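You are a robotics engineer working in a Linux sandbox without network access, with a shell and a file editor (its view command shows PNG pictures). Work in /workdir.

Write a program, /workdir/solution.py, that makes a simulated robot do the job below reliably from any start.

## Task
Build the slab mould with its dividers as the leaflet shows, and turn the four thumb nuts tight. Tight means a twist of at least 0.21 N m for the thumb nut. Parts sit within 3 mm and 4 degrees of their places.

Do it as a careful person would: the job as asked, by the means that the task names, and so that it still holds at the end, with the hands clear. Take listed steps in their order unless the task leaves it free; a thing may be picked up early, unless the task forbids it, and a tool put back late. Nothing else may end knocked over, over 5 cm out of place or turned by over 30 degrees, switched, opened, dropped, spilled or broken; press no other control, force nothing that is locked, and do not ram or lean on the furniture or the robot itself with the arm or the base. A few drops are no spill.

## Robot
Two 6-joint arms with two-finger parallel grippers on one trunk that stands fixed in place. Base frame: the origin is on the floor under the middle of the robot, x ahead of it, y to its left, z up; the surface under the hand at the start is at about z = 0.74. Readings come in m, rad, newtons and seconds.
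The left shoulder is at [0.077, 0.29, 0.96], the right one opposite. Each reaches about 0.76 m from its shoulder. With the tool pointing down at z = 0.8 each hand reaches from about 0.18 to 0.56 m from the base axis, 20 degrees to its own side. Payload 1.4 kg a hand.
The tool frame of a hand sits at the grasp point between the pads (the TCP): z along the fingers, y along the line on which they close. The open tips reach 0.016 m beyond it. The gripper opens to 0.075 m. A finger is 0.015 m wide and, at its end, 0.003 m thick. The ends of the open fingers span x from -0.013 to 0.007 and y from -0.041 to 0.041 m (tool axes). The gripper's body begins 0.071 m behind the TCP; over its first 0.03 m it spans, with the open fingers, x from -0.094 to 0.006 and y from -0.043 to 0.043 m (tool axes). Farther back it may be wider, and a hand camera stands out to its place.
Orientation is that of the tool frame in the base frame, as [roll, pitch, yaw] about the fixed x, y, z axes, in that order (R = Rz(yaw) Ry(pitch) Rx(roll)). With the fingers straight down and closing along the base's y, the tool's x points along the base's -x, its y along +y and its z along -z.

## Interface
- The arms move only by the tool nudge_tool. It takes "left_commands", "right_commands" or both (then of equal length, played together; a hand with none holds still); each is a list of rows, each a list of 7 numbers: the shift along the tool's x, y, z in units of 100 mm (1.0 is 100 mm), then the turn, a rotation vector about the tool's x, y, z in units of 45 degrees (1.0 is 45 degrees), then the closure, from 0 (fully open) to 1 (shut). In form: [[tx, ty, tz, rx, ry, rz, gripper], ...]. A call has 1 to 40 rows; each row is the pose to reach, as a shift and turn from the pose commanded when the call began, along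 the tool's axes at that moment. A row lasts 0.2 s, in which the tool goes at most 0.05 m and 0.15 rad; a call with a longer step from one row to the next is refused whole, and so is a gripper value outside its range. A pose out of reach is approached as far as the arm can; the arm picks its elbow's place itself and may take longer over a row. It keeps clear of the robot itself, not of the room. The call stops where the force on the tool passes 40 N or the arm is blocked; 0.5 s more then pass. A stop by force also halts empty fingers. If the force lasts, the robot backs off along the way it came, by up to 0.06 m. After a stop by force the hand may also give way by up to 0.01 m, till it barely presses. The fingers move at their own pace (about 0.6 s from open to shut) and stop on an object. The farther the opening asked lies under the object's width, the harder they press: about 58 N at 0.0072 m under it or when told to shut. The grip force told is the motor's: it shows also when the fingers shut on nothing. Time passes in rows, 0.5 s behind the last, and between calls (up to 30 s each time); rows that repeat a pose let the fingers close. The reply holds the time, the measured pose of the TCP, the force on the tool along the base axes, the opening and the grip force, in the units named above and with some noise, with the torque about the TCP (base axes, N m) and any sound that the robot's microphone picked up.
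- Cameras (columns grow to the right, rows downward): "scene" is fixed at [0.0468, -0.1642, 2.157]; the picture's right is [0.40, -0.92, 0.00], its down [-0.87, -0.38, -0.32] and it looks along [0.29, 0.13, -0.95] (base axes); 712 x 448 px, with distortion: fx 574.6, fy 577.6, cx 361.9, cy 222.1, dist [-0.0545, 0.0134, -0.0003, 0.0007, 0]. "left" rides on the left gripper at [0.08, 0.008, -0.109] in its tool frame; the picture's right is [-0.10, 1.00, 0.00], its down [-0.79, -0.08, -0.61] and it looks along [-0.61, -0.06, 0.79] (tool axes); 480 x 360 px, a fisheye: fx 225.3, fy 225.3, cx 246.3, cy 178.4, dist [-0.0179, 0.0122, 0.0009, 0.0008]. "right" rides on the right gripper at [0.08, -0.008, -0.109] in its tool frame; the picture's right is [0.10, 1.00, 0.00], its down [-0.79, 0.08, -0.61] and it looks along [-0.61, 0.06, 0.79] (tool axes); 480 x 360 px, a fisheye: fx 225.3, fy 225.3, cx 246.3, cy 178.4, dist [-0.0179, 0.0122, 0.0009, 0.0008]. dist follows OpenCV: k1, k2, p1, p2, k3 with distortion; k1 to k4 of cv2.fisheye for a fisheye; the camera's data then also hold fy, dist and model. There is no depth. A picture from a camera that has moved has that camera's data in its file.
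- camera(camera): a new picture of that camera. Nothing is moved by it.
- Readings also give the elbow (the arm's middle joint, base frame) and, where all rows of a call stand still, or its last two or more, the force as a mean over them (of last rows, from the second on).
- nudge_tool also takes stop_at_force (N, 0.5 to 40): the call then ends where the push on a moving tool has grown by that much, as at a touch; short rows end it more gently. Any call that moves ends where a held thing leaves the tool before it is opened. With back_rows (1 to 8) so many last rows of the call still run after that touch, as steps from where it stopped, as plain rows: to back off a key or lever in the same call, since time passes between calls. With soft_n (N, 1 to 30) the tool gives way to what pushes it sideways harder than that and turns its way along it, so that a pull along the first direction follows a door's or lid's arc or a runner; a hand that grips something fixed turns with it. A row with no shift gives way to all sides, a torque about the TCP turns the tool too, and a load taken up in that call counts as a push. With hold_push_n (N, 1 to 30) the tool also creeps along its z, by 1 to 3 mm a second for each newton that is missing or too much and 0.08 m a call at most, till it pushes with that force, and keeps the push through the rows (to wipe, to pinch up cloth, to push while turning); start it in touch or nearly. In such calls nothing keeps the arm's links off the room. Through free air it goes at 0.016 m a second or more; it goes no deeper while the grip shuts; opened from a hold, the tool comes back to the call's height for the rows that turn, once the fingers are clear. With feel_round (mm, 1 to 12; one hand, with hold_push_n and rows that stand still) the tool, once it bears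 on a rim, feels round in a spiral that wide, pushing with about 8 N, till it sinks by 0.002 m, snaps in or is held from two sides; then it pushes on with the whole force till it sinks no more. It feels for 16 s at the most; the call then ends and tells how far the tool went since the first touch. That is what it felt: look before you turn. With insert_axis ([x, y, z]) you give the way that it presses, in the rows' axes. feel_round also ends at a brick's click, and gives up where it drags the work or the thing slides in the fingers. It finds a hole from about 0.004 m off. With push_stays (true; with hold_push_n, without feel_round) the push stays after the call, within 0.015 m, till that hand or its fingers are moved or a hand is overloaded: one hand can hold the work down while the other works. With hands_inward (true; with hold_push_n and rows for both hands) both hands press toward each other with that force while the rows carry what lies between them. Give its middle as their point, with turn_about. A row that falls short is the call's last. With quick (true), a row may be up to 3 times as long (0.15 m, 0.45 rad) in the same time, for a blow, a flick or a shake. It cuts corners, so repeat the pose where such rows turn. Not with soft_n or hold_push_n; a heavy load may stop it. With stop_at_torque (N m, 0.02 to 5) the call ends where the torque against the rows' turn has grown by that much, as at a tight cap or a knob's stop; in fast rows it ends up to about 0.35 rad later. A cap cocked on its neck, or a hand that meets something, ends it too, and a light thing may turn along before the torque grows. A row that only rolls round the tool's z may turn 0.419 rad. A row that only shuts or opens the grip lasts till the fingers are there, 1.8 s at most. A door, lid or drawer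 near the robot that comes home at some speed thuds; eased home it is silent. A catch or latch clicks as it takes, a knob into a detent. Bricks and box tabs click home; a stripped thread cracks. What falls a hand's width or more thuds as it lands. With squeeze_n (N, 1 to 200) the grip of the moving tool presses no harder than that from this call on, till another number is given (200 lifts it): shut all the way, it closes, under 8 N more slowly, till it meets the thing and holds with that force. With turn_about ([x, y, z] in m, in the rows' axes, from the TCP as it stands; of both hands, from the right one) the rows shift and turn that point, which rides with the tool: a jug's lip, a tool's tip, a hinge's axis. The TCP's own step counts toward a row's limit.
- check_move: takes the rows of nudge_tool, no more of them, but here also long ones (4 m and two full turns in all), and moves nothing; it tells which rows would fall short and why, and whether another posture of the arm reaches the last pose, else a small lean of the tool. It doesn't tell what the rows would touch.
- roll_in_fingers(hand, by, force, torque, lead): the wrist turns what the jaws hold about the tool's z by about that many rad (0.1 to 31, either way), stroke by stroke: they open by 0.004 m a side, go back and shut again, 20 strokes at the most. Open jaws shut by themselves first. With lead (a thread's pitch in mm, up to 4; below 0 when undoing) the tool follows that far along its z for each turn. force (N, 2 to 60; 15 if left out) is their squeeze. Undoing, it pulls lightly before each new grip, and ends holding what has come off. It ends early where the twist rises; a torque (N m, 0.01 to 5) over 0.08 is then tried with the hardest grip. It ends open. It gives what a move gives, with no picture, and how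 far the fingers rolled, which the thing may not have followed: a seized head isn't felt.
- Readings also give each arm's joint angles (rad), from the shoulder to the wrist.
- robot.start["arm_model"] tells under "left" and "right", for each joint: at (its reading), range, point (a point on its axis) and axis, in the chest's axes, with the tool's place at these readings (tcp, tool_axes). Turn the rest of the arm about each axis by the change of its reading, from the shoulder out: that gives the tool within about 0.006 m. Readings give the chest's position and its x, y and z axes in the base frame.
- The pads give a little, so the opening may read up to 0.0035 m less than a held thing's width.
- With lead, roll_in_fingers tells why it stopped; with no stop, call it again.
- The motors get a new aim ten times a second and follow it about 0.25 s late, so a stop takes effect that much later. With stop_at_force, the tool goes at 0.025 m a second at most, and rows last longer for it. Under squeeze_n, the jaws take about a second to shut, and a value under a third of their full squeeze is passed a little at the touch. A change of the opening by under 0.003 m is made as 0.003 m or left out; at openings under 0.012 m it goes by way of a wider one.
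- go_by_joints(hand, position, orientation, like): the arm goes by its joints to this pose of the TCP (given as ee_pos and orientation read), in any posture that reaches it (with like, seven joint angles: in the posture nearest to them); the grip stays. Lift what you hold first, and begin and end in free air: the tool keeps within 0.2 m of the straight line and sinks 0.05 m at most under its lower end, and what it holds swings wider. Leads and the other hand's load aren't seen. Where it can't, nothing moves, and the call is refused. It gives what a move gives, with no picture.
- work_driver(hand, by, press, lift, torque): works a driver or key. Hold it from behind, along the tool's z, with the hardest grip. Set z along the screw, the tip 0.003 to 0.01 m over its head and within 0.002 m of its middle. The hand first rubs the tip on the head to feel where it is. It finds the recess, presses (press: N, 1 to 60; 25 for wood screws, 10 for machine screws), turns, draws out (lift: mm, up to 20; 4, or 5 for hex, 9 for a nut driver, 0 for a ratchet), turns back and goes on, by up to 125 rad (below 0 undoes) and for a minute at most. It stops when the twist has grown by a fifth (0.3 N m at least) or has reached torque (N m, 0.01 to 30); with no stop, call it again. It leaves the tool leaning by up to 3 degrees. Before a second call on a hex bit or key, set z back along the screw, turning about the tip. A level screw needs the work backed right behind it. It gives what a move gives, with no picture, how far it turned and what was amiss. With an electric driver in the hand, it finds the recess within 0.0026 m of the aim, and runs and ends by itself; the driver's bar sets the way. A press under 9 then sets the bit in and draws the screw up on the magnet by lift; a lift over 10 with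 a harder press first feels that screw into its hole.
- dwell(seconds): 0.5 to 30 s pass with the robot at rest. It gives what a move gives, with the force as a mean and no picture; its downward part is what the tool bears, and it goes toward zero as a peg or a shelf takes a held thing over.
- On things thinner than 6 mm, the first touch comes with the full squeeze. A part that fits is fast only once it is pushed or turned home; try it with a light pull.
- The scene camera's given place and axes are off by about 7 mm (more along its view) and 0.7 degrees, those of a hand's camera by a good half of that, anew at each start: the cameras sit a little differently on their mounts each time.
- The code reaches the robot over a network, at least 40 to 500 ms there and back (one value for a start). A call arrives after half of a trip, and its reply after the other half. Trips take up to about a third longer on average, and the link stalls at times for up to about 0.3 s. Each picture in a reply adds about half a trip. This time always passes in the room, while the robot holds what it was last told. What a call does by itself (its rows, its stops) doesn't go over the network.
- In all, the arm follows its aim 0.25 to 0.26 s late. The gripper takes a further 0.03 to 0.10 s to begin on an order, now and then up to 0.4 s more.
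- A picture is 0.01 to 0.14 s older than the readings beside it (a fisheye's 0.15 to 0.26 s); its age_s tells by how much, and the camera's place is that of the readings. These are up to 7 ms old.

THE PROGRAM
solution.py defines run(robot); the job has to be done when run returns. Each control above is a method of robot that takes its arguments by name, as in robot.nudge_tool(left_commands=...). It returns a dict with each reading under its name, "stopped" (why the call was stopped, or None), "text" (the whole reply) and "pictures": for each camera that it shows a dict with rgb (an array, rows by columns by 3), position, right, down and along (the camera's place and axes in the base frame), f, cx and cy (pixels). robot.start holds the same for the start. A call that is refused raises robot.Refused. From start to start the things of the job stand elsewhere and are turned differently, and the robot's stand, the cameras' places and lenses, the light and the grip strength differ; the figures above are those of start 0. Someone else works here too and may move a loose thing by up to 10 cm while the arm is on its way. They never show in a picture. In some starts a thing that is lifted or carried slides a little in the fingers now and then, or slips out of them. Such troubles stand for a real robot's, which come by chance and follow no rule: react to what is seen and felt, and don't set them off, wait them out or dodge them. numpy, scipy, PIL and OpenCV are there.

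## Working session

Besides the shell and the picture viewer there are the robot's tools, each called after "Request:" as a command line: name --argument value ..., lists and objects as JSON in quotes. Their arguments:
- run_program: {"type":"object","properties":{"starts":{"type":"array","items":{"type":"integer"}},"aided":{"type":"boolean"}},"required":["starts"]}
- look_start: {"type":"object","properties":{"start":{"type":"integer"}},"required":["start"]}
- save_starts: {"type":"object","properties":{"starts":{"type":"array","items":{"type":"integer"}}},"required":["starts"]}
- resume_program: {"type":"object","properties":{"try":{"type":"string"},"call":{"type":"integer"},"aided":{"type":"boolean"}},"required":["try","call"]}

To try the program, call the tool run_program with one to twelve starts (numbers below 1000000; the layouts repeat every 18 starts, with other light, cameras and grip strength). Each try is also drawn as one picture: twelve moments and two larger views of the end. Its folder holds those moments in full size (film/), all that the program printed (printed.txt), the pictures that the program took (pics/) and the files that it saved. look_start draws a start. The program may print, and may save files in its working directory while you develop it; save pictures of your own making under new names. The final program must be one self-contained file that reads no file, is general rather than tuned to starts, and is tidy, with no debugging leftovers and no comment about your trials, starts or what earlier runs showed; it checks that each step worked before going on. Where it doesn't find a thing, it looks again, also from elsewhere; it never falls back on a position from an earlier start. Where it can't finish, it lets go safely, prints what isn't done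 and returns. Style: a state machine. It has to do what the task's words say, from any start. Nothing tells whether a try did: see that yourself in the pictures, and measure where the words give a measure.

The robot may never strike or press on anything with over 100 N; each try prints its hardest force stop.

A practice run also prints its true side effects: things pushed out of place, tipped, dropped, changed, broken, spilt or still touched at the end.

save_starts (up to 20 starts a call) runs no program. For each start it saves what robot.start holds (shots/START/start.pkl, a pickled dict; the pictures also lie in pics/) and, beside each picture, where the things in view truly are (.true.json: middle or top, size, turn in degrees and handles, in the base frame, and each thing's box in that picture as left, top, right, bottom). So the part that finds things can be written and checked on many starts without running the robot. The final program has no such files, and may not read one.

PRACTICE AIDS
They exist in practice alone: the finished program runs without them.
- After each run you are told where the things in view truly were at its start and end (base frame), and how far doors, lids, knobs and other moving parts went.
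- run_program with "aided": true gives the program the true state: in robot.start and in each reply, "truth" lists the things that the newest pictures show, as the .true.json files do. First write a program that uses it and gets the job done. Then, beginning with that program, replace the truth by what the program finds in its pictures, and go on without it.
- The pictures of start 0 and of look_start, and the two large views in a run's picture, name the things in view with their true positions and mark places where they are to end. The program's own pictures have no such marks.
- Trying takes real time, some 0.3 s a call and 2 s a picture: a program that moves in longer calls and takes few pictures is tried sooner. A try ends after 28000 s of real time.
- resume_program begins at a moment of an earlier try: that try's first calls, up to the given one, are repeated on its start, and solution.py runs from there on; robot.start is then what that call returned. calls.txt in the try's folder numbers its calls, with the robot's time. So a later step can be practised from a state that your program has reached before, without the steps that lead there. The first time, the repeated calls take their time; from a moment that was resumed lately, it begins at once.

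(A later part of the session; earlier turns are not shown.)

```bash
cd /workdir; wc -l src/*; cat src/a_geo.py src/b_shapes.py
```

```text
   113 src/a_geo.py
   166 src/b_shapes.py
   341 src/c_vision.py
   101 src/d_kin.py
   342 src/e_arm.py
   284 src/f_find.py
   415 src/g_plan.py
   365 src/h_hand.py
   273 src/i_job.py
  2400 total
import collections
import contextlib
import functools
import itertools

import cv2
import numpy as np
from scipy import ndimage
from scipy.optimize import linear_sum_assignment
from scipy.spatial.transform import Rotation

MM = 1e-3
DEG = np.pi / 180
TABLE = 0.74
X, Y, Z = np.eye(3)
DOWN = np.diag([-1.0, 1, -1, 1])


class Trouble(Exception):
    """A step has not worked."""


# ---------------------------------------------------------------- rigid motions (single or stacked)

def norm(v):
    return np.linalg.norm(v, axis=-1)


def unit(v):
    v = np.asarray(v, float)
    return v / np.maximum(norm(v)[..., None], 1e-12)


def ramp(value, low, high):
    return np.clip((value - low) / (high - low), 0, 1)


def wrap(angle, period=2 * np.pi):
    return (angle + period / 2) % period - period / 2


def grid(*axes):
    """Every combination of the values, as one flat array for each axis."""
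    return [values.ravel() for values in np.meshgrid(*axes, indexing="ij")]


def frame(shift=(0, 0, 0), turn=(0, 0, 0)):
    shift, turn = np.broadcast_arrays(np.asarray(shift, float), np.asarray(turn, float))
    T = np.zeros(shift.shape[:-1] + (4, 4))
    T[..., :3, :3] = Rotation.from_rotvec(turn.reshape(-1, 3).copy()).as_matrix().reshape(turn.shape + (3,))
    T[..., :3, 3], T[..., 3, 3] = shift, 1
    return T


def spin(axis, angle):
    return frame(turn=np.multiply.outer(angle, axis))


def slide(axis, distance):
    return frame(np.multiply.outer(distance, axis))


def planar(x, y, z, yaw):
    return frame(np.stack(np.broadcast_arrays(x, y, z), -1), np.multiply.outer(yaw, Z))


def inv(T):
    out = T.copy()
    out[..., :3, :3] = np.swapaxes(T[..., :3, :3], -1, -2)
    out[..., :3, 3] = -np.einsum("...ji,...j->...i", T[..., :3, :3], T[..., :3, 3])
    return out


def apply(T, points):
    points = np.asarray(points, float)
    if points.ndim == 1:
        return T[..., :3, :3] @ points + T[..., :3, 3]
    return points @ np.swapaxes(T[..., :3, :3], -1, -2) + T[..., None, :3, 3]


def twist(T):
    turn = Rotation.from_matrix(T[..., :3, :3].reshape(-1, 3, 3)).as_rotvec()
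    return np.concatenate([T[..., :3, 3], turn.reshape(T.shape[:-2] + (3,))], -1)


def untwist(v):
    return frame(v[..., :3], v[..., 3:])


def between(A, B, share):
    return A @ untwist(np.multiply.outer(share, twist(inv(A) @ B)))


def raised(T, height):
    return slide(Z, height) @ T


def yaw_of(T):
    return np.arctan2(T[..., 1, 0], T[..., 0, 0])


def tilt_of(T):
    return np.arccos(np.clip(T[..., 2, 2], -1, 1))


def sigma(shift, turn):
    """Six standard deviations from mm and degrees."""
    return np.concatenate([np.broadcast_to(shift, 3) * MM, np.broadcast_to(turn, 3) * DEG])


def as_seen_from(T, doubt):
    """Six standard deviations in the axes of a frame that is turned by T."""
    return np.sqrt(doubt.reshape(2, 3) ** 2 @ T[:3, :3] ** 2).ravel()
# ---------------------------------------------------------------- the kit (drawn in mm)

PLATE, HEIGHT, STUD_TOP, BAR_HEIGHT, NUT_HEIGHT = 16, 45, 89, 12, 16
THREAD_START, NUT_SEAT = 79, 73
STUDS = [(x, y) for x in (-112, 112) for y in (-74, 74)]
CHAMFER = 2
NUT_HEAD = 11 * MM * Z


def circle(radius, x=0.0, y=0.0, n=20):
    return [(x + radius * np.cos(a), y + radius * np.sin(a)) for a in np.arange(n) * 2 * np.pi / n]


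def box_gap(points, low, high):
    outside = np.maximum(low - points, points - high)
    return norm(np.maximum(outside, 0)) + np.minimum(outside.max(-1), 0)


class Shape:
    """Points along a thing's edges with the normals of the faces that meet there, and boxes that fill it."""

    def __init__(self, name, colour="", boxes=()):
        self.name, self.colour = name, colour
        self.points, self.tangent, self.face_a, self.face_b = (np.zeros((0, 3)) for _ in range(4))
        self.boxes = np.zeros((0, 2, 3))
        for box in boxes:
            self.box(*box)

    def edge(self, p, q, a, b, step=3.0):
        p, q = np.array(p, float), np.array(q, float)
        n = max(1, int(norm(q - p) / step + 0.13))
        self.points = np.vstack([self.points, (p + np.outer((np.arange(n) + 0.5) / n, q - p)) * MM])
        self.tangent = np.vstack([self.tangent, np.tile(unit(q - p), (n, 1))])
        self.face_a = np.vstack([self.face_a, np.tile(unit(a), (n, 1))])
        self.face_b = np.vstack([self.face_b, np.tile(unit(b), (n, 1))])

    def prism(self, outline, u, v, w, low, high, rims=True, uprights=True):
        """The outline runs anticlockwise in the axes u, v; it is drawn out along w."""
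        corners = [a * u + b * v for a, b in outline]
        sides = list(zip(corners, corners[1:] + corners[:1]))
        out = [unit(((q - p) @ v) * u - ((q - p) @ u) * v) for p, q in sides]
        for i, (p, q) in enumerate(sides):
            if rims:
                self.edge(p + low * w, q + low * w, out[i], -w)
                self.edge(p + high * w, q + high * w, out[i], w)
            if uprights and out[i - 1] @ (q - p) < 0:
                self.edge(p + low * w, p + high * w, out[i - 1], out[i])

    def hole(self, x, y, top):
        ring = [np.array([a, b, top - 1.7]) for a, b in circle(3.3, x, y, 12)]
        for p, q in zip(ring, ring[1:] + ring[:1]):
            self.edge(p, q, Z + 0.45 * unit(np.cross(Z, q - p)), Z - 0.45 * unit(np.cross(Z, q - p)))

    def box(self, x0, x1, y0, y1, z0, z1):
        self.boxes = np.vstack([self.boxes, [np.sort([[x0, y0, z0], [x1, y1, z1]], axis=0) * MM]])
        self.low, self.high = self.boxes[:, 0].min(0), self.boxes[:, 1].max(0)
        self.middle, self.size = (self.low + self.high) / 2, self.high - self.low

    def block(self, x, y, z0, z1):
        self.prism([(-x, -y), (x, -y), (x, y), (-x, y)], X, Y, Z, z0, z1)
        self.box(-x, x, -y, y, z0, z1)
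        return self

    def filling(self, step):
        """Points that fill the box round the thing."""
        return np.stack(grid(*(np.linspace(a, b, int((b - a) / step) + 2) for a, b in zip(self.low, self.high))), 1)

    def turned(self, axis, angle):
        """A turn about the thing's middle."""
        return frame(self.middle) @ spin(axis, angle) @ frame(-self.middle)

    def core(self):
        """Points spread through the thing's material."""
        counts = np.ceil(self.size / max(norm(self.size) / 18, 0.005))
        points = self.low + self.size * np.stack(grid(*((np.arange(n) + 0.5) / n for n in counts)), 1)
        return points[box_gap(points[:, None], self.boxes[:, 0], self.boxes[:, 1]).min(1) < 0]

    def skin(self):
        """Patches that cover the box round the thing: their middles, and their normals times their areas."""
        counts, patches = np.ceil(self.size / max(norm(self.size) / 13, 0.008)), []
        for axis, sign in itertools.product(np.eye(3), (-1, 1)):
            shares = np.stack(grid(*([(sign + 1) / 2] if on else (np.arange(n) + 0.5) / n for n, on in zip(counts, axis))), 1)
            area = self.size.prod() / (self.size @ axis) / len(shares)
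            patches += [(point, sign * area * axis) for point in self.low + self.size * shares]
        return np.swapaxes(patches, 0, 1)


def make_base():
    shape = Shape("base", "green", [(-128, 128, -92, 92, 0, PLATE)]).block(131, 95, 2, 14.4)
    for x, y in STUDS:
        shape.box(x - 3, x + 3, y - 3, y + 3, PLATE, STUD_TOP)
    return shape


def make_end_wall():
    half, face, back = 88, 11.5, 6.7
    shape = Shape("end wall", "yellow", [(-half, half, -face, back, 0, HEIGHT)])
    grooves = ((74, 4.3), (24, 2.3), (-24, 2.3), (-74, 4.3))
    for c in (0, CHAMFER):
        outline = [(-half, -face), (half, -face), (half, face)]
        for x, w in grooves:
            outline += [(x + w + c, face), (x + w + c, back), (x - w - c, back), (x - w - c, face)]
        shape.prism(outline + [(-half, face)], X, Y, Z, CHAMFER - c, HEIGHT - CHAMFER + c, rims=c > 0, uprights=c == 0)
    cuts = [half] + [x + s * w for x, w in grooves for s in (1, -1)] + [-half]
    for a, b in zip(cuts[::2], cuts[1::2]):
        shape.box(a, b, back, face, 0, HEIGHT)
    for x in (-74, 74):
        shape.hole(x, -2.5, HEIGHT)
    return shape


def make_divider(name, colour, half, slots, slots_up):
    def level(z):
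        return z if slots_up else HEIGHT - z

    shape = Shape(name, colour, [(-half, half, -2, 2, level(0), level(22))])
    cuts = [half] + [x + s * 2.3 for x in slots for s in (1, -1)] + [-half]
    for a, b in zip(cuts[::2], cuts[1::2]):
        shape.box(a, b, -2, 2, level(22), level(HEIGHT))
    outline = [(-half, 0), (half, 0), (half, HEIGHT)]
    for a, b in zip(cuts[1:-1:2], cuts[2::2]):
        outline += [(a + CHAMFER, HEIGHT), (a, HEIGHT - CHAMFER), (a, 22), (b, 22), (b, HEIGHT - CHAMFER), (b - CHAMFER, HEIGHT)]
    outline = [(x, level(z)) for x, z in outline + [(-half, HEIGHT)]]
    shape.prism(outline if slots_up else outline[::-1], X, Z, Y, -2, 2)
    return shape


def make_bar():
    shape = Shape("clamp bar", "brown").block(124, 9, 0, BAR_HEIGHT)
    for x in (-112, 112):
        shape.hole(x, 0, BAR_HEIGHT)
    return shape


def make_nut():
    shape = Shape("thumb nut", "black", [(-a, a, -b, b, 0, NUT_HEIGHT) for a, b in ((12.5, 5), (5, 12.5), (9.5, 9.5))])
    shape.prism(circle(14.2, n=28), X, Y, Z, 6, NUT_HEIGHT)
    return shape


def make_rack(x, y):
    shape = Shape("rack", "brown", [(-x, x, -y, y, 0, 6), (-x, 16 - x, -y, y, 6, 18), (x - 16, x, -y, y, 6, 18)])
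    outline = [(-x, 0), (x, 0), (x, 18), (x - 16, 18), (x - 16, 6), (16 - x, 6), (16 - x, 18), (-x, 18)]
    shape.prism(outline, X, Z, Y, -y, y)
    return shape


BASE, END_WALL, BAR, NUT = make_base(), make_end_wall(), make_bar(), make_nut()
SIDE_WALL = Shape("side wall", "yellow").block(102.5, 4, 0, HEIGHT)
LONG_DIVIDER = make_divider("long divider", "blue", 102.5, (60, 20, -20, -60), True)
SHORT_DIVIDER = make_divider("short divider", "pink", 69.5, (24, -24), False)
STUD = Shape("stud", boxes=[(-3, 3, -3, 3, PLATE, STUD_TOP)])
LONG_RACK, SHORT_RACK = make_rack(48, 83.5), make_rack(56, 76)
RACK_LOADS = {LONG_RACK: [(SIDE_WALL, -67.5), (SIDE_WALL, -22.5), (LONG_DIVIDER, 22.5), (LONG_DIVIDER, 67.5)],
              SHORT_RACK: [(SHORT_DIVIDER, y) for y in (-60, -20, 20, 60)]}

# The places of the parts on the base, in the leaflet's order.
SEATS = {shape: [planar(x * MM, y * MM, z * MM, yaw * DEG) for x, y, z, yaw in seats] for shape, seats in (
    (END_WALL, [(109.5, 0, PLATE, 90), (-109.5, 0, PLATE, -90)]),
    (SIDE_WALL, [(0, y, PLATE, 0) for y in (74, -74)]),
    (LONG_DIVIDER, [(0, y, PLATE, 0) for y in (24, -24)]),
    (SHORT_DIVIDER, [(x, 0, PLATE, 90) for x in (60, 20, -20, -60)]),
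    (BAR, [(0, y, PLATE + HEIGHT, 0) for y in (74, -74)]),
    (NUT, [(x, y, NUT_SEAT, 0) for x, y in STUDS]))}
```

```bash
cd /workdir; cat src/c_vision.py src/d_kin.py
```

```text
# ---------------------------------------------------------------- pictures

LENS_CIRCLE = 246
# How far from the model's edges those of the picture are sought, in pixels, round by round.
NEAR_SEARCH = (12, 8, 5, 3, 2.5)
WIDE_SEARCH = (24, 16) + NEAR_SEARCH


class Picture:
    """One picture: its lens, its white-balanced pixels and how much each pixel looks like each part."""

    def __init__(self, data, white=None):
        self.f = np.array([data["f"], data["fy"]])
        self.centre = np.array([data["cx"], data["cy"]])
        self.dist = np.array(data["dist"], float)
        self.fisheye = data["model"] == "fisheye"
        axes = np.stack([data["right"], data["down"], data["along"]], 1)
        self.given = frame(data["position"], Rotation.from_matrix(axes).as_rotvec())
        rgb = data["rgb"].astype(np.float32) + 1
        self.size = np.array(rgb.shape[1::-1])
        self.white = self.find_white(rgb, white)
        self.rgb = cv2.GaussianBlur(rgb, (0, 0), 0.5) / self.white
        self.maps = {}

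    @staticmethod
    def find_white(rgb, known):
        pixels = cv2.GaussianBlur(rgb, (0, 0), 1.5)[::3, ::3].reshape(-1, 3)
        level = pixels.mean(1)
        cast = np.log(pixels / (1 if known is None else known))
        grey = (np.abs(cast - cast[:, 1:2]).max(1) < (0.45 if known is None else 0.12)) & (level > 15)
        grey &= level >= np.percentile(level[grey], 70 if known is None else 85)
        white = np.median(pixels[grey], 0)
        return white if known is None else (known * white.mean() / known.mean()).astype(np.float32)

    def looks(self, colour):
        """For each pixel, from 0 to 1, whether it has this colour."""
        if not self.maps:
            r, g, b = cv2.split(cv2.GaussianBlur(self.rgb, (0, 0), 0.7))
            total = r + g + b + 0.02
            red, warm, level = (r - g) / total, (r + g - 2 * b) / total, total / 3
            self.maps = {
                "green": ramp(-red, 0.025, 0.055) * ramp(warm - 1.1 * red, -0.08, -0.02),
                "yellow": ramp(warm, 0.16, 0.34) * ramp(0.27 * warm - red, 0.0, 0.04),
                "blue": ramp(-warm, 0.12, 0.26) * ramp(1.4 * red - warm, -0.02, 0.05),
                "pink": ramp(red, 0.09, 0.2) * ramp(red - 1.1 * warm, -0.02, 0.06),
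                "brown": (ramp(red, 0.035, 0.075) * ramp(warm - red, 0.0, 0.06) * ramp(red - 0.2 * warm, 0.0, 0.03)
                          * ramp(-level, -0.7, -0.55)),
                "any": ramp(np.hypot(1.6 * red, 0.6 * warm), 0.06, 0.11) * ramp(level, 0.1, 0.2),
                "black": ramp(-level, -0.55, -0.38) * ramp(-np.hypot(1.6 * red, 0.6 * warm), -0.15, -0.08)}
        return self.maps[colour]

    def project(self, points):
        x, y, z = np.moveaxis(points, -1, 0)
        k = self.dist
        if self.fisheye:
            r = np.maximum(np.hypot(x, y), 1e-12)
            angle = np.arctan2(r, z)
            t = np.minimum(angle, 1.5) ** 2
            scale = angle * (1 + t * (k[0] + t * (k[1] + t * (k[2] + t * k[3])))) / r
            flat = np.stack([x * scale, y * scale], -1)
        else:
            x, y = x / np.maximum(z, 1e-3), y / np.maximum(z, 1e-3)
            t = x * x + y * y
            scale = 1 + t * (k[0] + t * (k[1] + t * k[4]))
            flat = np.stack([x * scale + 2 * k[2] * x * y + k[3] * (t + 2 * x * x),
                             y * scale + 2 * k[3] * x * y + k[2] * (t + 2 * y * y)], -1)
        return flat * self.f + self.centre

    def rays(self, pixels):
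        pixels = np.asarray(pixels, float)
        flat = (pixels - self.centre) / self.f
        for _ in range(6):
            if self.fisheye:
                angle = np.maximum(norm(flat), 1e-9)[..., None]
                ray = np.concatenate([flat * np.sin(angle) / angle, np.cos(angle)], -1)
            else:
                ray = unit(np.concatenate([flat, np.ones_like(flat[..., :1])], -1))
            flat = flat + (pixels - self.project(ray)) / self.f
        return ray

    def inside(self, pixels, border=3):
        ok = np.all((pixels > border) & (pixels < self.size - 1 - border), -1)
        return ok & (norm(pixels - self.centre) < LENS_CIRCLE - border) if self.fisheye else ok


def sample(image, pixels):
    pixels = np.asarray(pixels, np.float32)
    if pixels.ndim == 2:
        return sample(image, pixels[:, None])[:, 0]
    if not len(pixels):
        return np.zeros(pixels.shape[:2] + image.shape[2:], image.dtype)
    return cv2.remap(image, pixels[..., 0], pixels[..., 1], cv2.INTER_LINEAR, borderMode=cv2.BORDER_REPLICATE)


# ---------------------------------------------------------------- fitting models to pictures

class Node:
    """A frame in a tree of frames, with a shape if it can be seen."""

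    def __init__(self, T, parent=None, shape=None):
        self.T, self.parent, self.shape = T, parent, shape

    def world(self):
        return self.T if self.parent is None else self.parent.world() @ self.T

    def chain(self):
        return [self] + (self.parent.chain() if self.parent else [])

    def attach(self, parent):
        T = self.world()
        self.parent, self.T = parent, T if parent is None else inv(parent.world()) @ T

    def sensitivity(self):
        return np.eye(6)

    def correct(self, change, fitted=None):
        self.T = self.T @ untwist(change) if fitted is None else fitted


class View:
    """A picture, the frame of its camera and the pixels that the robot hides."""

    def __init__(self, picture, camera, pieces=()):
        self.picture, self.camera = picture, camera
        hidden = np.zeros(picture.rgb.shape[:2], np.uint8)
        for piece in pieces:
            points = apply(inv(camera.world()), piece)
            points = points[points[:, 2] > 0.005]
            if len(points) > 2:
                cv2.fillConvexPoly(hidden, cv2.convexHull(picture.project(points).clip(-2e3, 2e3).astype(np.int32)), 1)
        self.hidden = cv2.dilate(hidden, np.ones((7, 7), np.uint8))

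    def pixels(self, points):
        return self.picture.project(apply(inv(self.camera.world()), points))

    def clear(self, pixels, border=3):
        return self.picture.inside(pixels, border) & (sample(self.hidden, pixels) == 0)


def first_hit(eye, points, bodies):
    """Along the lines from the eye to the points: the share of the way at which a body is met, and which."""
    share, which = np.full(len(points), np.inf), np.full(len(points), -1)
    rays = points - eye
    along = unit(rays)
    for i, body in enumerate(bodies):
        T, boxes = body.world(), body.shape.boxes
        to_middle = apply(T, body.shape.middle) - eye
        near = np.flatnonzero(to_middle @ to_middle - (along @ to_middle) ** 2 < norm(body.shape.size) ** 2 / 4)
        local = rays[near] @ T[:3, :3]
        slope = (1 / np.where(np.abs(local) < 1e-9, 1e-9, local))[:, None]
        rel = boxes - apply(inv(T), eye)
        a, b = rel[:, 0] * slope, rel[:, 1] * slope
        enter, leave = np.minimum(a, b).max(-1), np.maximum(a, b).min(-1)
        enter = np.where((enter < leave) & (enter > 0), enter, np.inf).min(1)
        closer = enter < share[near]
        share[near[closer]], which[near[closer]] = enter[closer], i
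    return share, which


def visible_edges(view, body, bodies, creases=True):
    """The body's edge points in sight: place in the body, pixel, outward normal, and whether its colour ends there."""
    shape = body.shape
    camera = view.camera.world()
    T = inv(camera) @ body.world()
    points = apply(T, shape.points)
    sight = unit(points)
    normal_a, normal_b = shape.face_a @ T[:3, :3].T, shape.face_b @ T[:3, :3].T
    a, b = -np.sum(normal_a * sight, 1), -np.sum(normal_b * sight, 1)
    outline = (a > 0) != (b > 0)
    crease = (a > 0.1) & (b > 0.1) & (np.sum(normal_a * normal_b, 1) < 0.8) & creases
    pixels = view.picture.project(points)
    keep = np.flatnonzero((outline | crease) & (points[:, 2] > 0.01) & view.clear(pixels))
    points, pixels, outline, sight = points[keep], pixels[keep], outline[keep], sight[keep]
    tangent = shape.tangent[keep] @ T[:3, :3].T
    side = unit(np.cross(tangent, sight))
    side *= np.sign(np.sum(side * (normal_a + normal_b)[keep], 1))[:, None]
    run = view.picture.project(points + tangent * MM) - pixels
    normal = unit(run[:, ::-1] * [1, -1])
    normal *= np.sign(np.sum(normal * (view.picture.project(points + side * MM) - pixels), 1))[:, None]
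    distance = norm(points)
    step = side * (2 * distance / view.picture.f[0])[:, None]
    share, which = first_hit(camera[:3, 3], apply(camera, np.vstack([points, points + step])), bodies)
    n = len(points)
    slack = np.where(outline, 1.0, 1.5) * 2 * MM / distance
    seen = (share[:n] > 1 - slack) & (norm(run) > 0.12) & ~(outline & (share[n:] < 1 - 2 * slack))
    colours = np.array([other.shape.colour for other in bodies] + [""])
    border = outline & (colours[which[n:]] != shape.colour)
    seen &= border | creases
    return shape.points[keep][seen], pixels[seen], normal[seen], border[seen]


def find_edges(view, colour, pixels, normal, border, reach):
    """How far along each normal the picture shows the edge, in pixels, and how clearly (0 to 1)."""
    step = 0.5 if reach <= 6 else 1.0
    pad = int(3 / step)
    offsets = np.arange(-int(reach / step) - pad, int(reach / step) + pad + 1) * step
    line = pixels[:, None] + offsets[:, None] * normal[:, None]
    across = normal[:, None, ::-1] * [1.2, -1.2]
    rgb = sum(sample(view.picture.rgb, line + k * across) for k in (-1, 0, 1)) / 3
    match = sum(sample(view.picture.looks(colour), line + k * across) for k in (-1, 0, 1)) / 3
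    clear = view.clear(line, 1)

    def at(values, shift):
        k = pad + int(round(shift / step))
        return values[:, k:k + len(offsets) - 2 * pad]

    slope = norm(at(rgb, 1) - at(rgb, -1))
    contrast = slope / (norm(at(rgb, 0)) + 0.25)
    inner, outer = np.max([at(match, k) for k in (-3, -2, -1)], 0), np.min([at(match, k) for k in (1, 2, 3)], 0)
    gate = np.where(border[:, None], inner * (1 - 0.9 * outer), inner * at(match, 2))
    peak = np.zeros_like(slope, bool)
    peak[:, 1:-1] = (slope[:, 1:-1] >= slope[:, :-2]) & (slope[:, 1:-1] > slope[:, 2:])
    quality = peak * gate * ramp(contrast, 0.035, 0.12) * at(clear, -2) * at(clear, 2)
    offsets = offsets[pad:-pad]
    best = np.argmax(quality * (0.25 + np.minimum(contrast, 0.5)) * np.exp(-(offsets / reach) ** 2), 1)
    rows, k = np.arange(len(best)), np.clip(best, 1, len(offsets) - 2)
    left, mid, right = slope[rows, k - 1], slope[rows, k], slope[rows, k + 1]
    fine = np.clip(0.5 * (right - left) / np.maximum(2 * mid - left - right, 1e-6), -0.5, 0.5)
    return offsets[k] + fine * step, quality[rows, best] * np.where(border, 1.0, 0.5)


class Marks:
    """Where one picture shows the edges of one body."""

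    def __init__(self, view, body, bodies, reach):
        self.view, self.body = view, body
        self.points, pixels, self.normal, self.border = visible_edges(view, body, bodies, creases=reach <= 4)
        offset, self.quality = find_edges(view, body.shape.colour, pixels, self.normal, self.border, reach)
        self.target = pixels + offset[:, None] * self.normal

    def errors(self):
        return np.sum((self.target - self.view.pixels(apply(self.body.world(), self.points))) * self.normal, 1)

    def agree(self):
        return (self.quality > np.where(self.border, 0.3, 0.15)) & (np.abs(self.errors()) < 1.0)


class Fit:
    """Moves the free frames until the edges of the watched bodies lie on the edges in the pictures."""

    def __init__(self, pairs, bodies, free, covariance, reaches=NEAR_SEARCH, guess=None):
        self.free, self.before = free, [node.T for node in free]
        self.prior = np.linalg.inv(covariance)
        for node, T in (guess or {}).items():
            node.T = T
        for reach in reaches:
            self.marks = [Marks(view, body, bodies, reach) for view, body in pairs]
            for scale in (reach / 2, reach / 4, reach / 6):
                self.solve(max(scale, 0.5))
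        self.after = [node.T for node in free]
        self.expected, self.found, self.details = ({body: 0 for _, body in pairs} for _ in range(3))
        for marks in self.marks:
            agree = marks.agree()
            self.expected[marks.body] += int(marks.border.sum())
            self.found[marks.body] += int(np.sum(agree & marks.border))
            self.details[marks.body] += int(agree.sum())
        self.change = self.moves()
        self.surprise = np.sqrt(self.change @ self.prior @ self.change)
        for node, T in zip(free, self.before):
            node.T = T

    def moves(self):
        return twist(inv(np.array(self.before)) @ np.array([node.T for node in self.free])).ravel()

    def solve(self, scale):
        H, g = self.prior.copy(), -self.prior @ self.moves()
        for marks in self.marks:
            seer, seen = marks.view.camera.chain(), marks.body.chain()
            signs = [(node in seen) - (node in seer) for node in self.free]
            if not len(marks.points) or not any(signs):
                continue
            world = apply(marks.body.world(), marks.points)
            pixels = marks.view.pixels(world + np.vstack([np.zeros(3), np.eye(3) * 1e-5])[:, None])
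            error = np.sum((marks.target - pixels[0]) * marks.normal, 1)
            gradient = np.sum((pixels[1:] - pixels[0]) * marks.normal, -1).T / 1e-5
            J, columns = [], []
            for i in np.flatnonzero(signs):
                T = self.free[i].world()
                local = signs[i] * gradient @ T[:3, :3]
                J += [local, np.cross(apply(inv(T), world), local)]
                columns += range(6 * i, 6 * i + 6)
            J = np.hstack(J)
            weighted = J * (marks.quality / (1 + (error / scale) ** 2) ** 2 / max(scale, 1.0) ** 2)[:, None]
            H[np.ix_(columns, columns)] += weighted.T @ J
            g[columns] += weighted.T @ error
        self.covariance = np.linalg.inv(H)
        for node, change in zip(self.free, (self.covariance @ g).reshape(-1, 6)):
            node.T = node.T @ untwist(change)

    def support(self, *bodies):
        """The share of the outline in sight that the pictures confirm."""
        return sum(self.found.get(b, 0) for b in bodies) / max(sum(self.expected.get(b, 0) for b in bodies), 12)


class Belief:
    """One Kalman filter over the errors of all frames and of the arms' calibrations."""

    def __init__(self):
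        self.covariance, self.rows = np.zeros((0, 0)), {}

    def loosen(self, node, noise, keep=1.0):
        """Adds doubt about a frame; with keep at 0 all that was known of it is forgotten."""
        if node not in self.rows:
            self.rows[node] = slice(len(self.covariance), len(self.covariance) + len(noise))
            self.covariance = np.pad(self.covariance, (0, len(noise)))
        rows = self.rows[node]
        self.covariance[:, rows] *= keep
        self.covariance.T[:, rows] *= keep
        self.covariance[rows, rows] += np.diag(noise ** 2)

    def selector(self, nodes):
        A = np.zeros((6 * len(nodes), len(self.covariance)))
        for i, node in enumerate(nodes):
            A[6 * i:6 * i + 6, self.rows[node]] = node.sensitivity()
        return A

    def pin(self, node):
        """A new frame that stays where this one is now, and shares its errors."""
        chain, steps = node.chain(), untwist(np.eye(6) * 1e-6)
        offsets = [inv(link.world()) @ node.world() for link in chain]
        A = np.hstack([twist(inv(T) @ steps @ T).T / 1e-6 for T in offsets]) @ self.selector(chain)
        A = np.vstack([np.eye(len(self.covariance)), A])
        pinned = Node(node.world())
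        self.rows[pinned] = slice(len(A) - 6, len(A))
        self.covariance = A @ self.covariance @ A.T
        self.loosen(pinned, sigma(0.1, 0.02))
        return pinned

    def fit(self, pairs, bodies, **options):
        chains = [node for view, body in pairs for node in view.camera.chain() + body.chain()]
        free = [node for node in self.rows if node in chains]
        A = self.selector(free)
        return Fit(pairs, bodies, free, A @ self.covariance @ A.T + 1e-11 * np.eye(len(A)), **options)

    def absorb(self, fit):
        gain = self.covariance @ self.selector(fit.free).T @ fit.prior
        change, fitted = gain @ fit.change, dict(zip(fit.free, fit.after))
        self.covariance -= gain @ (np.linalg.inv(fit.prior) - fit.covariance) @ gain.T
        self.covariance = (self.covariance + self.covariance.T) / 2
        for node, rows in self.rows.items():
            node.correct(change[rows], fitted.get(node))
# ---------------------------------------------------------------- the arms' geometry

SIDES = {"left": 1, "right": -1}
SHOULDER, UPPER_ARM, FOREARM, WRIST_LINK = 0.02, 0.264, 0.2523, 0.074
WRIST_TO_TCP = np.array([0.044, 0, 0.1664])
LINKS = np.array([[0, 0, 0], [SHOULDER, 0, 0], [0, 0, UPPER_ARM], [0, 0, FOREARM], [0, 0, WRIST_LINK], [0, 0, 0]])
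AXES = np.array([Z, Y, Y, Y, -X, Z])
# Swivel, shoulder, elbow (0 when straight), wrist pitch, wrist lean and roll.
JOINT_LOW = np.array([-2.0, -1.5, 0.16, -1.29, -1.53, -2.055])
JOINT_HIGH = np.array([2.0, 2.05, 2.8, 1.772, 1.53, 2.055])
WIDEST = 0.075


def forward(root, q):
    """The frames of the six joints and of the tool, for any number of postures."""
    frames = [root]
    for i in range(6):
        frames.append(frames[-1] @ frame(LINKS[i], q[..., i, None] * AXES[i]))
    return np.stack(frames[1:] + [frames[-1] @ frame(WRIST_TO_TCP)], -3)


def backward(root, T):
    """The posture for each tool pose; beyond reach the elbow angle goes below zero."""
    T = inv(root) @ T
    R = T[..., :3, :3]
    wrist = T[..., :3, 3] - R @ WRIST_TO_TCP
    swivel = np.arctan2(wrist[..., 1], wrist[..., 0])
    c, s = np.cos(swivel)[..., None], np.sin(swivel)[..., None]
    out, side, up = c * R[..., 0, :] + s * R[..., 1, :], c * R[..., 1, :] - s * R[..., 0, :], R[..., 2, :]
    pitch = np.arctan2(out[..., 2], -up[..., 2])
    u = np.hypot(wrist[..., 0], wrist[..., 1]) - SHOULDER - WRIST_LINK * np.sin(pitch)
    v = wrist[..., 2] + WRIST_LINK * np.cos(pitch)
    cosine = (u * u + v * v - UPPER_ARM ** 2 - FOREARM ** 2) / (2 * UPPER_ARM * FOREARM)
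    bend = np.arccos(np.clip(cosine, -1, 1)) - np.sqrt(2 * np.clip(cosine - 1, 0, 2))
    shoulder = np.arctan2(u, v) - np.arctan2(FOREARM * np.sin(bend), UPPER_ARM + FOREARM * np.cos(bend))
    ahead = -np.cos(pitch)[..., None] * out - np.sin(pitch)[..., None] * up
    return np.stack([swivel, shoulder, bend, np.pi - pitch - shoulder - bend,
                     np.arcsin(np.clip(side[..., 2], -1, 1)), np.arctan2(-ahead[..., 1], ahead[..., 0])], -1)


def leeway(q):
    """How far a posture is from the nearest joint limit; a centimetre of spare reach counts as 0.1 rad."""
    spare = np.minimum(q - JOINT_LOW, JOINT_HIGH - q)
    spare[..., 2] = np.minimum(0.645 * (q[..., 2] * np.abs(q[..., 2]) - JOINT_LOW[2] ** 2), JOINT_HIGH[2] - q[..., 2])
    return spare.min(-1)


def within_limits(q):
    """The nearest posture that the joints allow; an arm that is too straight bends without turning the tool."""
    return np.clip(q + np.maximum(JOINT_LOW - q, 0)[..., 2:3] * [0, -0.5, 1, -0.5, 0, 0], JOINT_LOW, JOINT_HIGH)


def gravity_load(q):
    """Roughly the torque that the arm's own weight puts on each joint."""
    upper, fore, wrist = np.moveaxis(np.sin(np.cumsum(q[..., 1:4], -1)), -1, 0)
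    lean = -0.67 * np.sin(q[..., 4]) * np.cos(q[..., 1:4].sum(-1))
    pitch = wrist * (0.94 + 0.67 * np.cos(q[..., 4]))
    return np.stack([0 * upper, 9.6 * upper + 5.4 * fore + pitch, 5.4 * fore + pitch, pitch, lean, 0 * upper], -1)


# A finger from its tip upward: height along the tool, far edge, thickness. Its near edge is straight.
FINGER = np.array([(16, -5.5, 2.2), (11, -9.3, 2.4), (5.8, -13, 3.2), (-2.6, -20.8, 4.7), (-13.5, -30.3, 6.6),
                   (-24, -39.5, 10.7), (-34.4, -48.5, 15), (-44, -57, 19), (-54, -66, 22.8), (-70, -80, 22.8)])
FINGER_FACE = np.array([(x, thick, z) for z, far, thick in FINGER
                        for x in np.linspace(far, min(8.3, 18 - 0.8 * z), 3 + int(-far / 11))]) * MM
# The rest of the arm as boxes, with the frame that carries each.
LIMBS = [(6, Shape("gripper", boxes=[(-94, 8, -46, 46, -101, -71)])),
         (6, Shape("wrist", boxes=[(-80, -8, -36, 36, -200, -101)])),
         (6, Shape("camera", boxes=[(64, 106, -26, 26, -138, -97)])),
         (6, Shape("stalk", boxes=[(-8, 70, -10, 10, -135, -108)])),
         (3, Shape("wrist link", boxes=[(-58, 58, -58, 58, -50, 110)])),
         (2, Shape("forearm", boxes=[(-75, 35, -40, 40, -40, 250)])),
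         (1, Shape("upper arm", boxes=[(-40, 40, -45, 45, 0, 264)]))]
LIMB_POINTS = [shape.filling(0.02 if link == 6 else 0.05) for link, shape in LIMBS]


def make_finger(side):
    """The edges of a finger that the hand's own camera sees."""
    shape = Shape("finger", "black")
    outer = np.array([(8.02, 2.18, 10.93), (8.22, 6.46, -13.47), (8.66, 22.8, -54.12)]) * [1, side, 1]
    inner = np.array([(-5.44, 0, 15.63), (-13.03, -0.29, 5.79), (-20.79, 0.03, -2.63), (-48.47, 1.81, -34.41)]) * [1, side, 1]
    for p, q in zip(outer, outer[1:]):
        shape.edge(p, q, X, (-0.8, side, 0.6), 2.0)
    for p, q in zip(inner, inner[1:]):
        shape.edge(p, q, (0.1, -side, 0), (-1, 0, 0.6), 2.0)
    return shape


FINGER_EDGES = {side: make_finger(side) for side in (-1, 1)}


def finger_points(side, narrow, wide, layers=2):
    """Points through the space that a finger takes up at openings from narrow to wide."""
    return np.linspace(FINGER_FACE * [1, 0, 1] + Y * narrow / 2, FINGER_FACE + Y * wide / 2, layers).reshape(-1, 3) * [1, side, 1]


@functools.cache
def finger_shape(width):
    """Both fingers as boxes, at an opening in mm."""
    return Shape("fingers", boxes=[(far, 8.3, side * width / 2, side * (width / 2 + thick), z, tip)
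                                   for (tip, _, _), (z, far, thick) in zip(FINGER, FINGER[1:]) for side in (-1, 1)])
```

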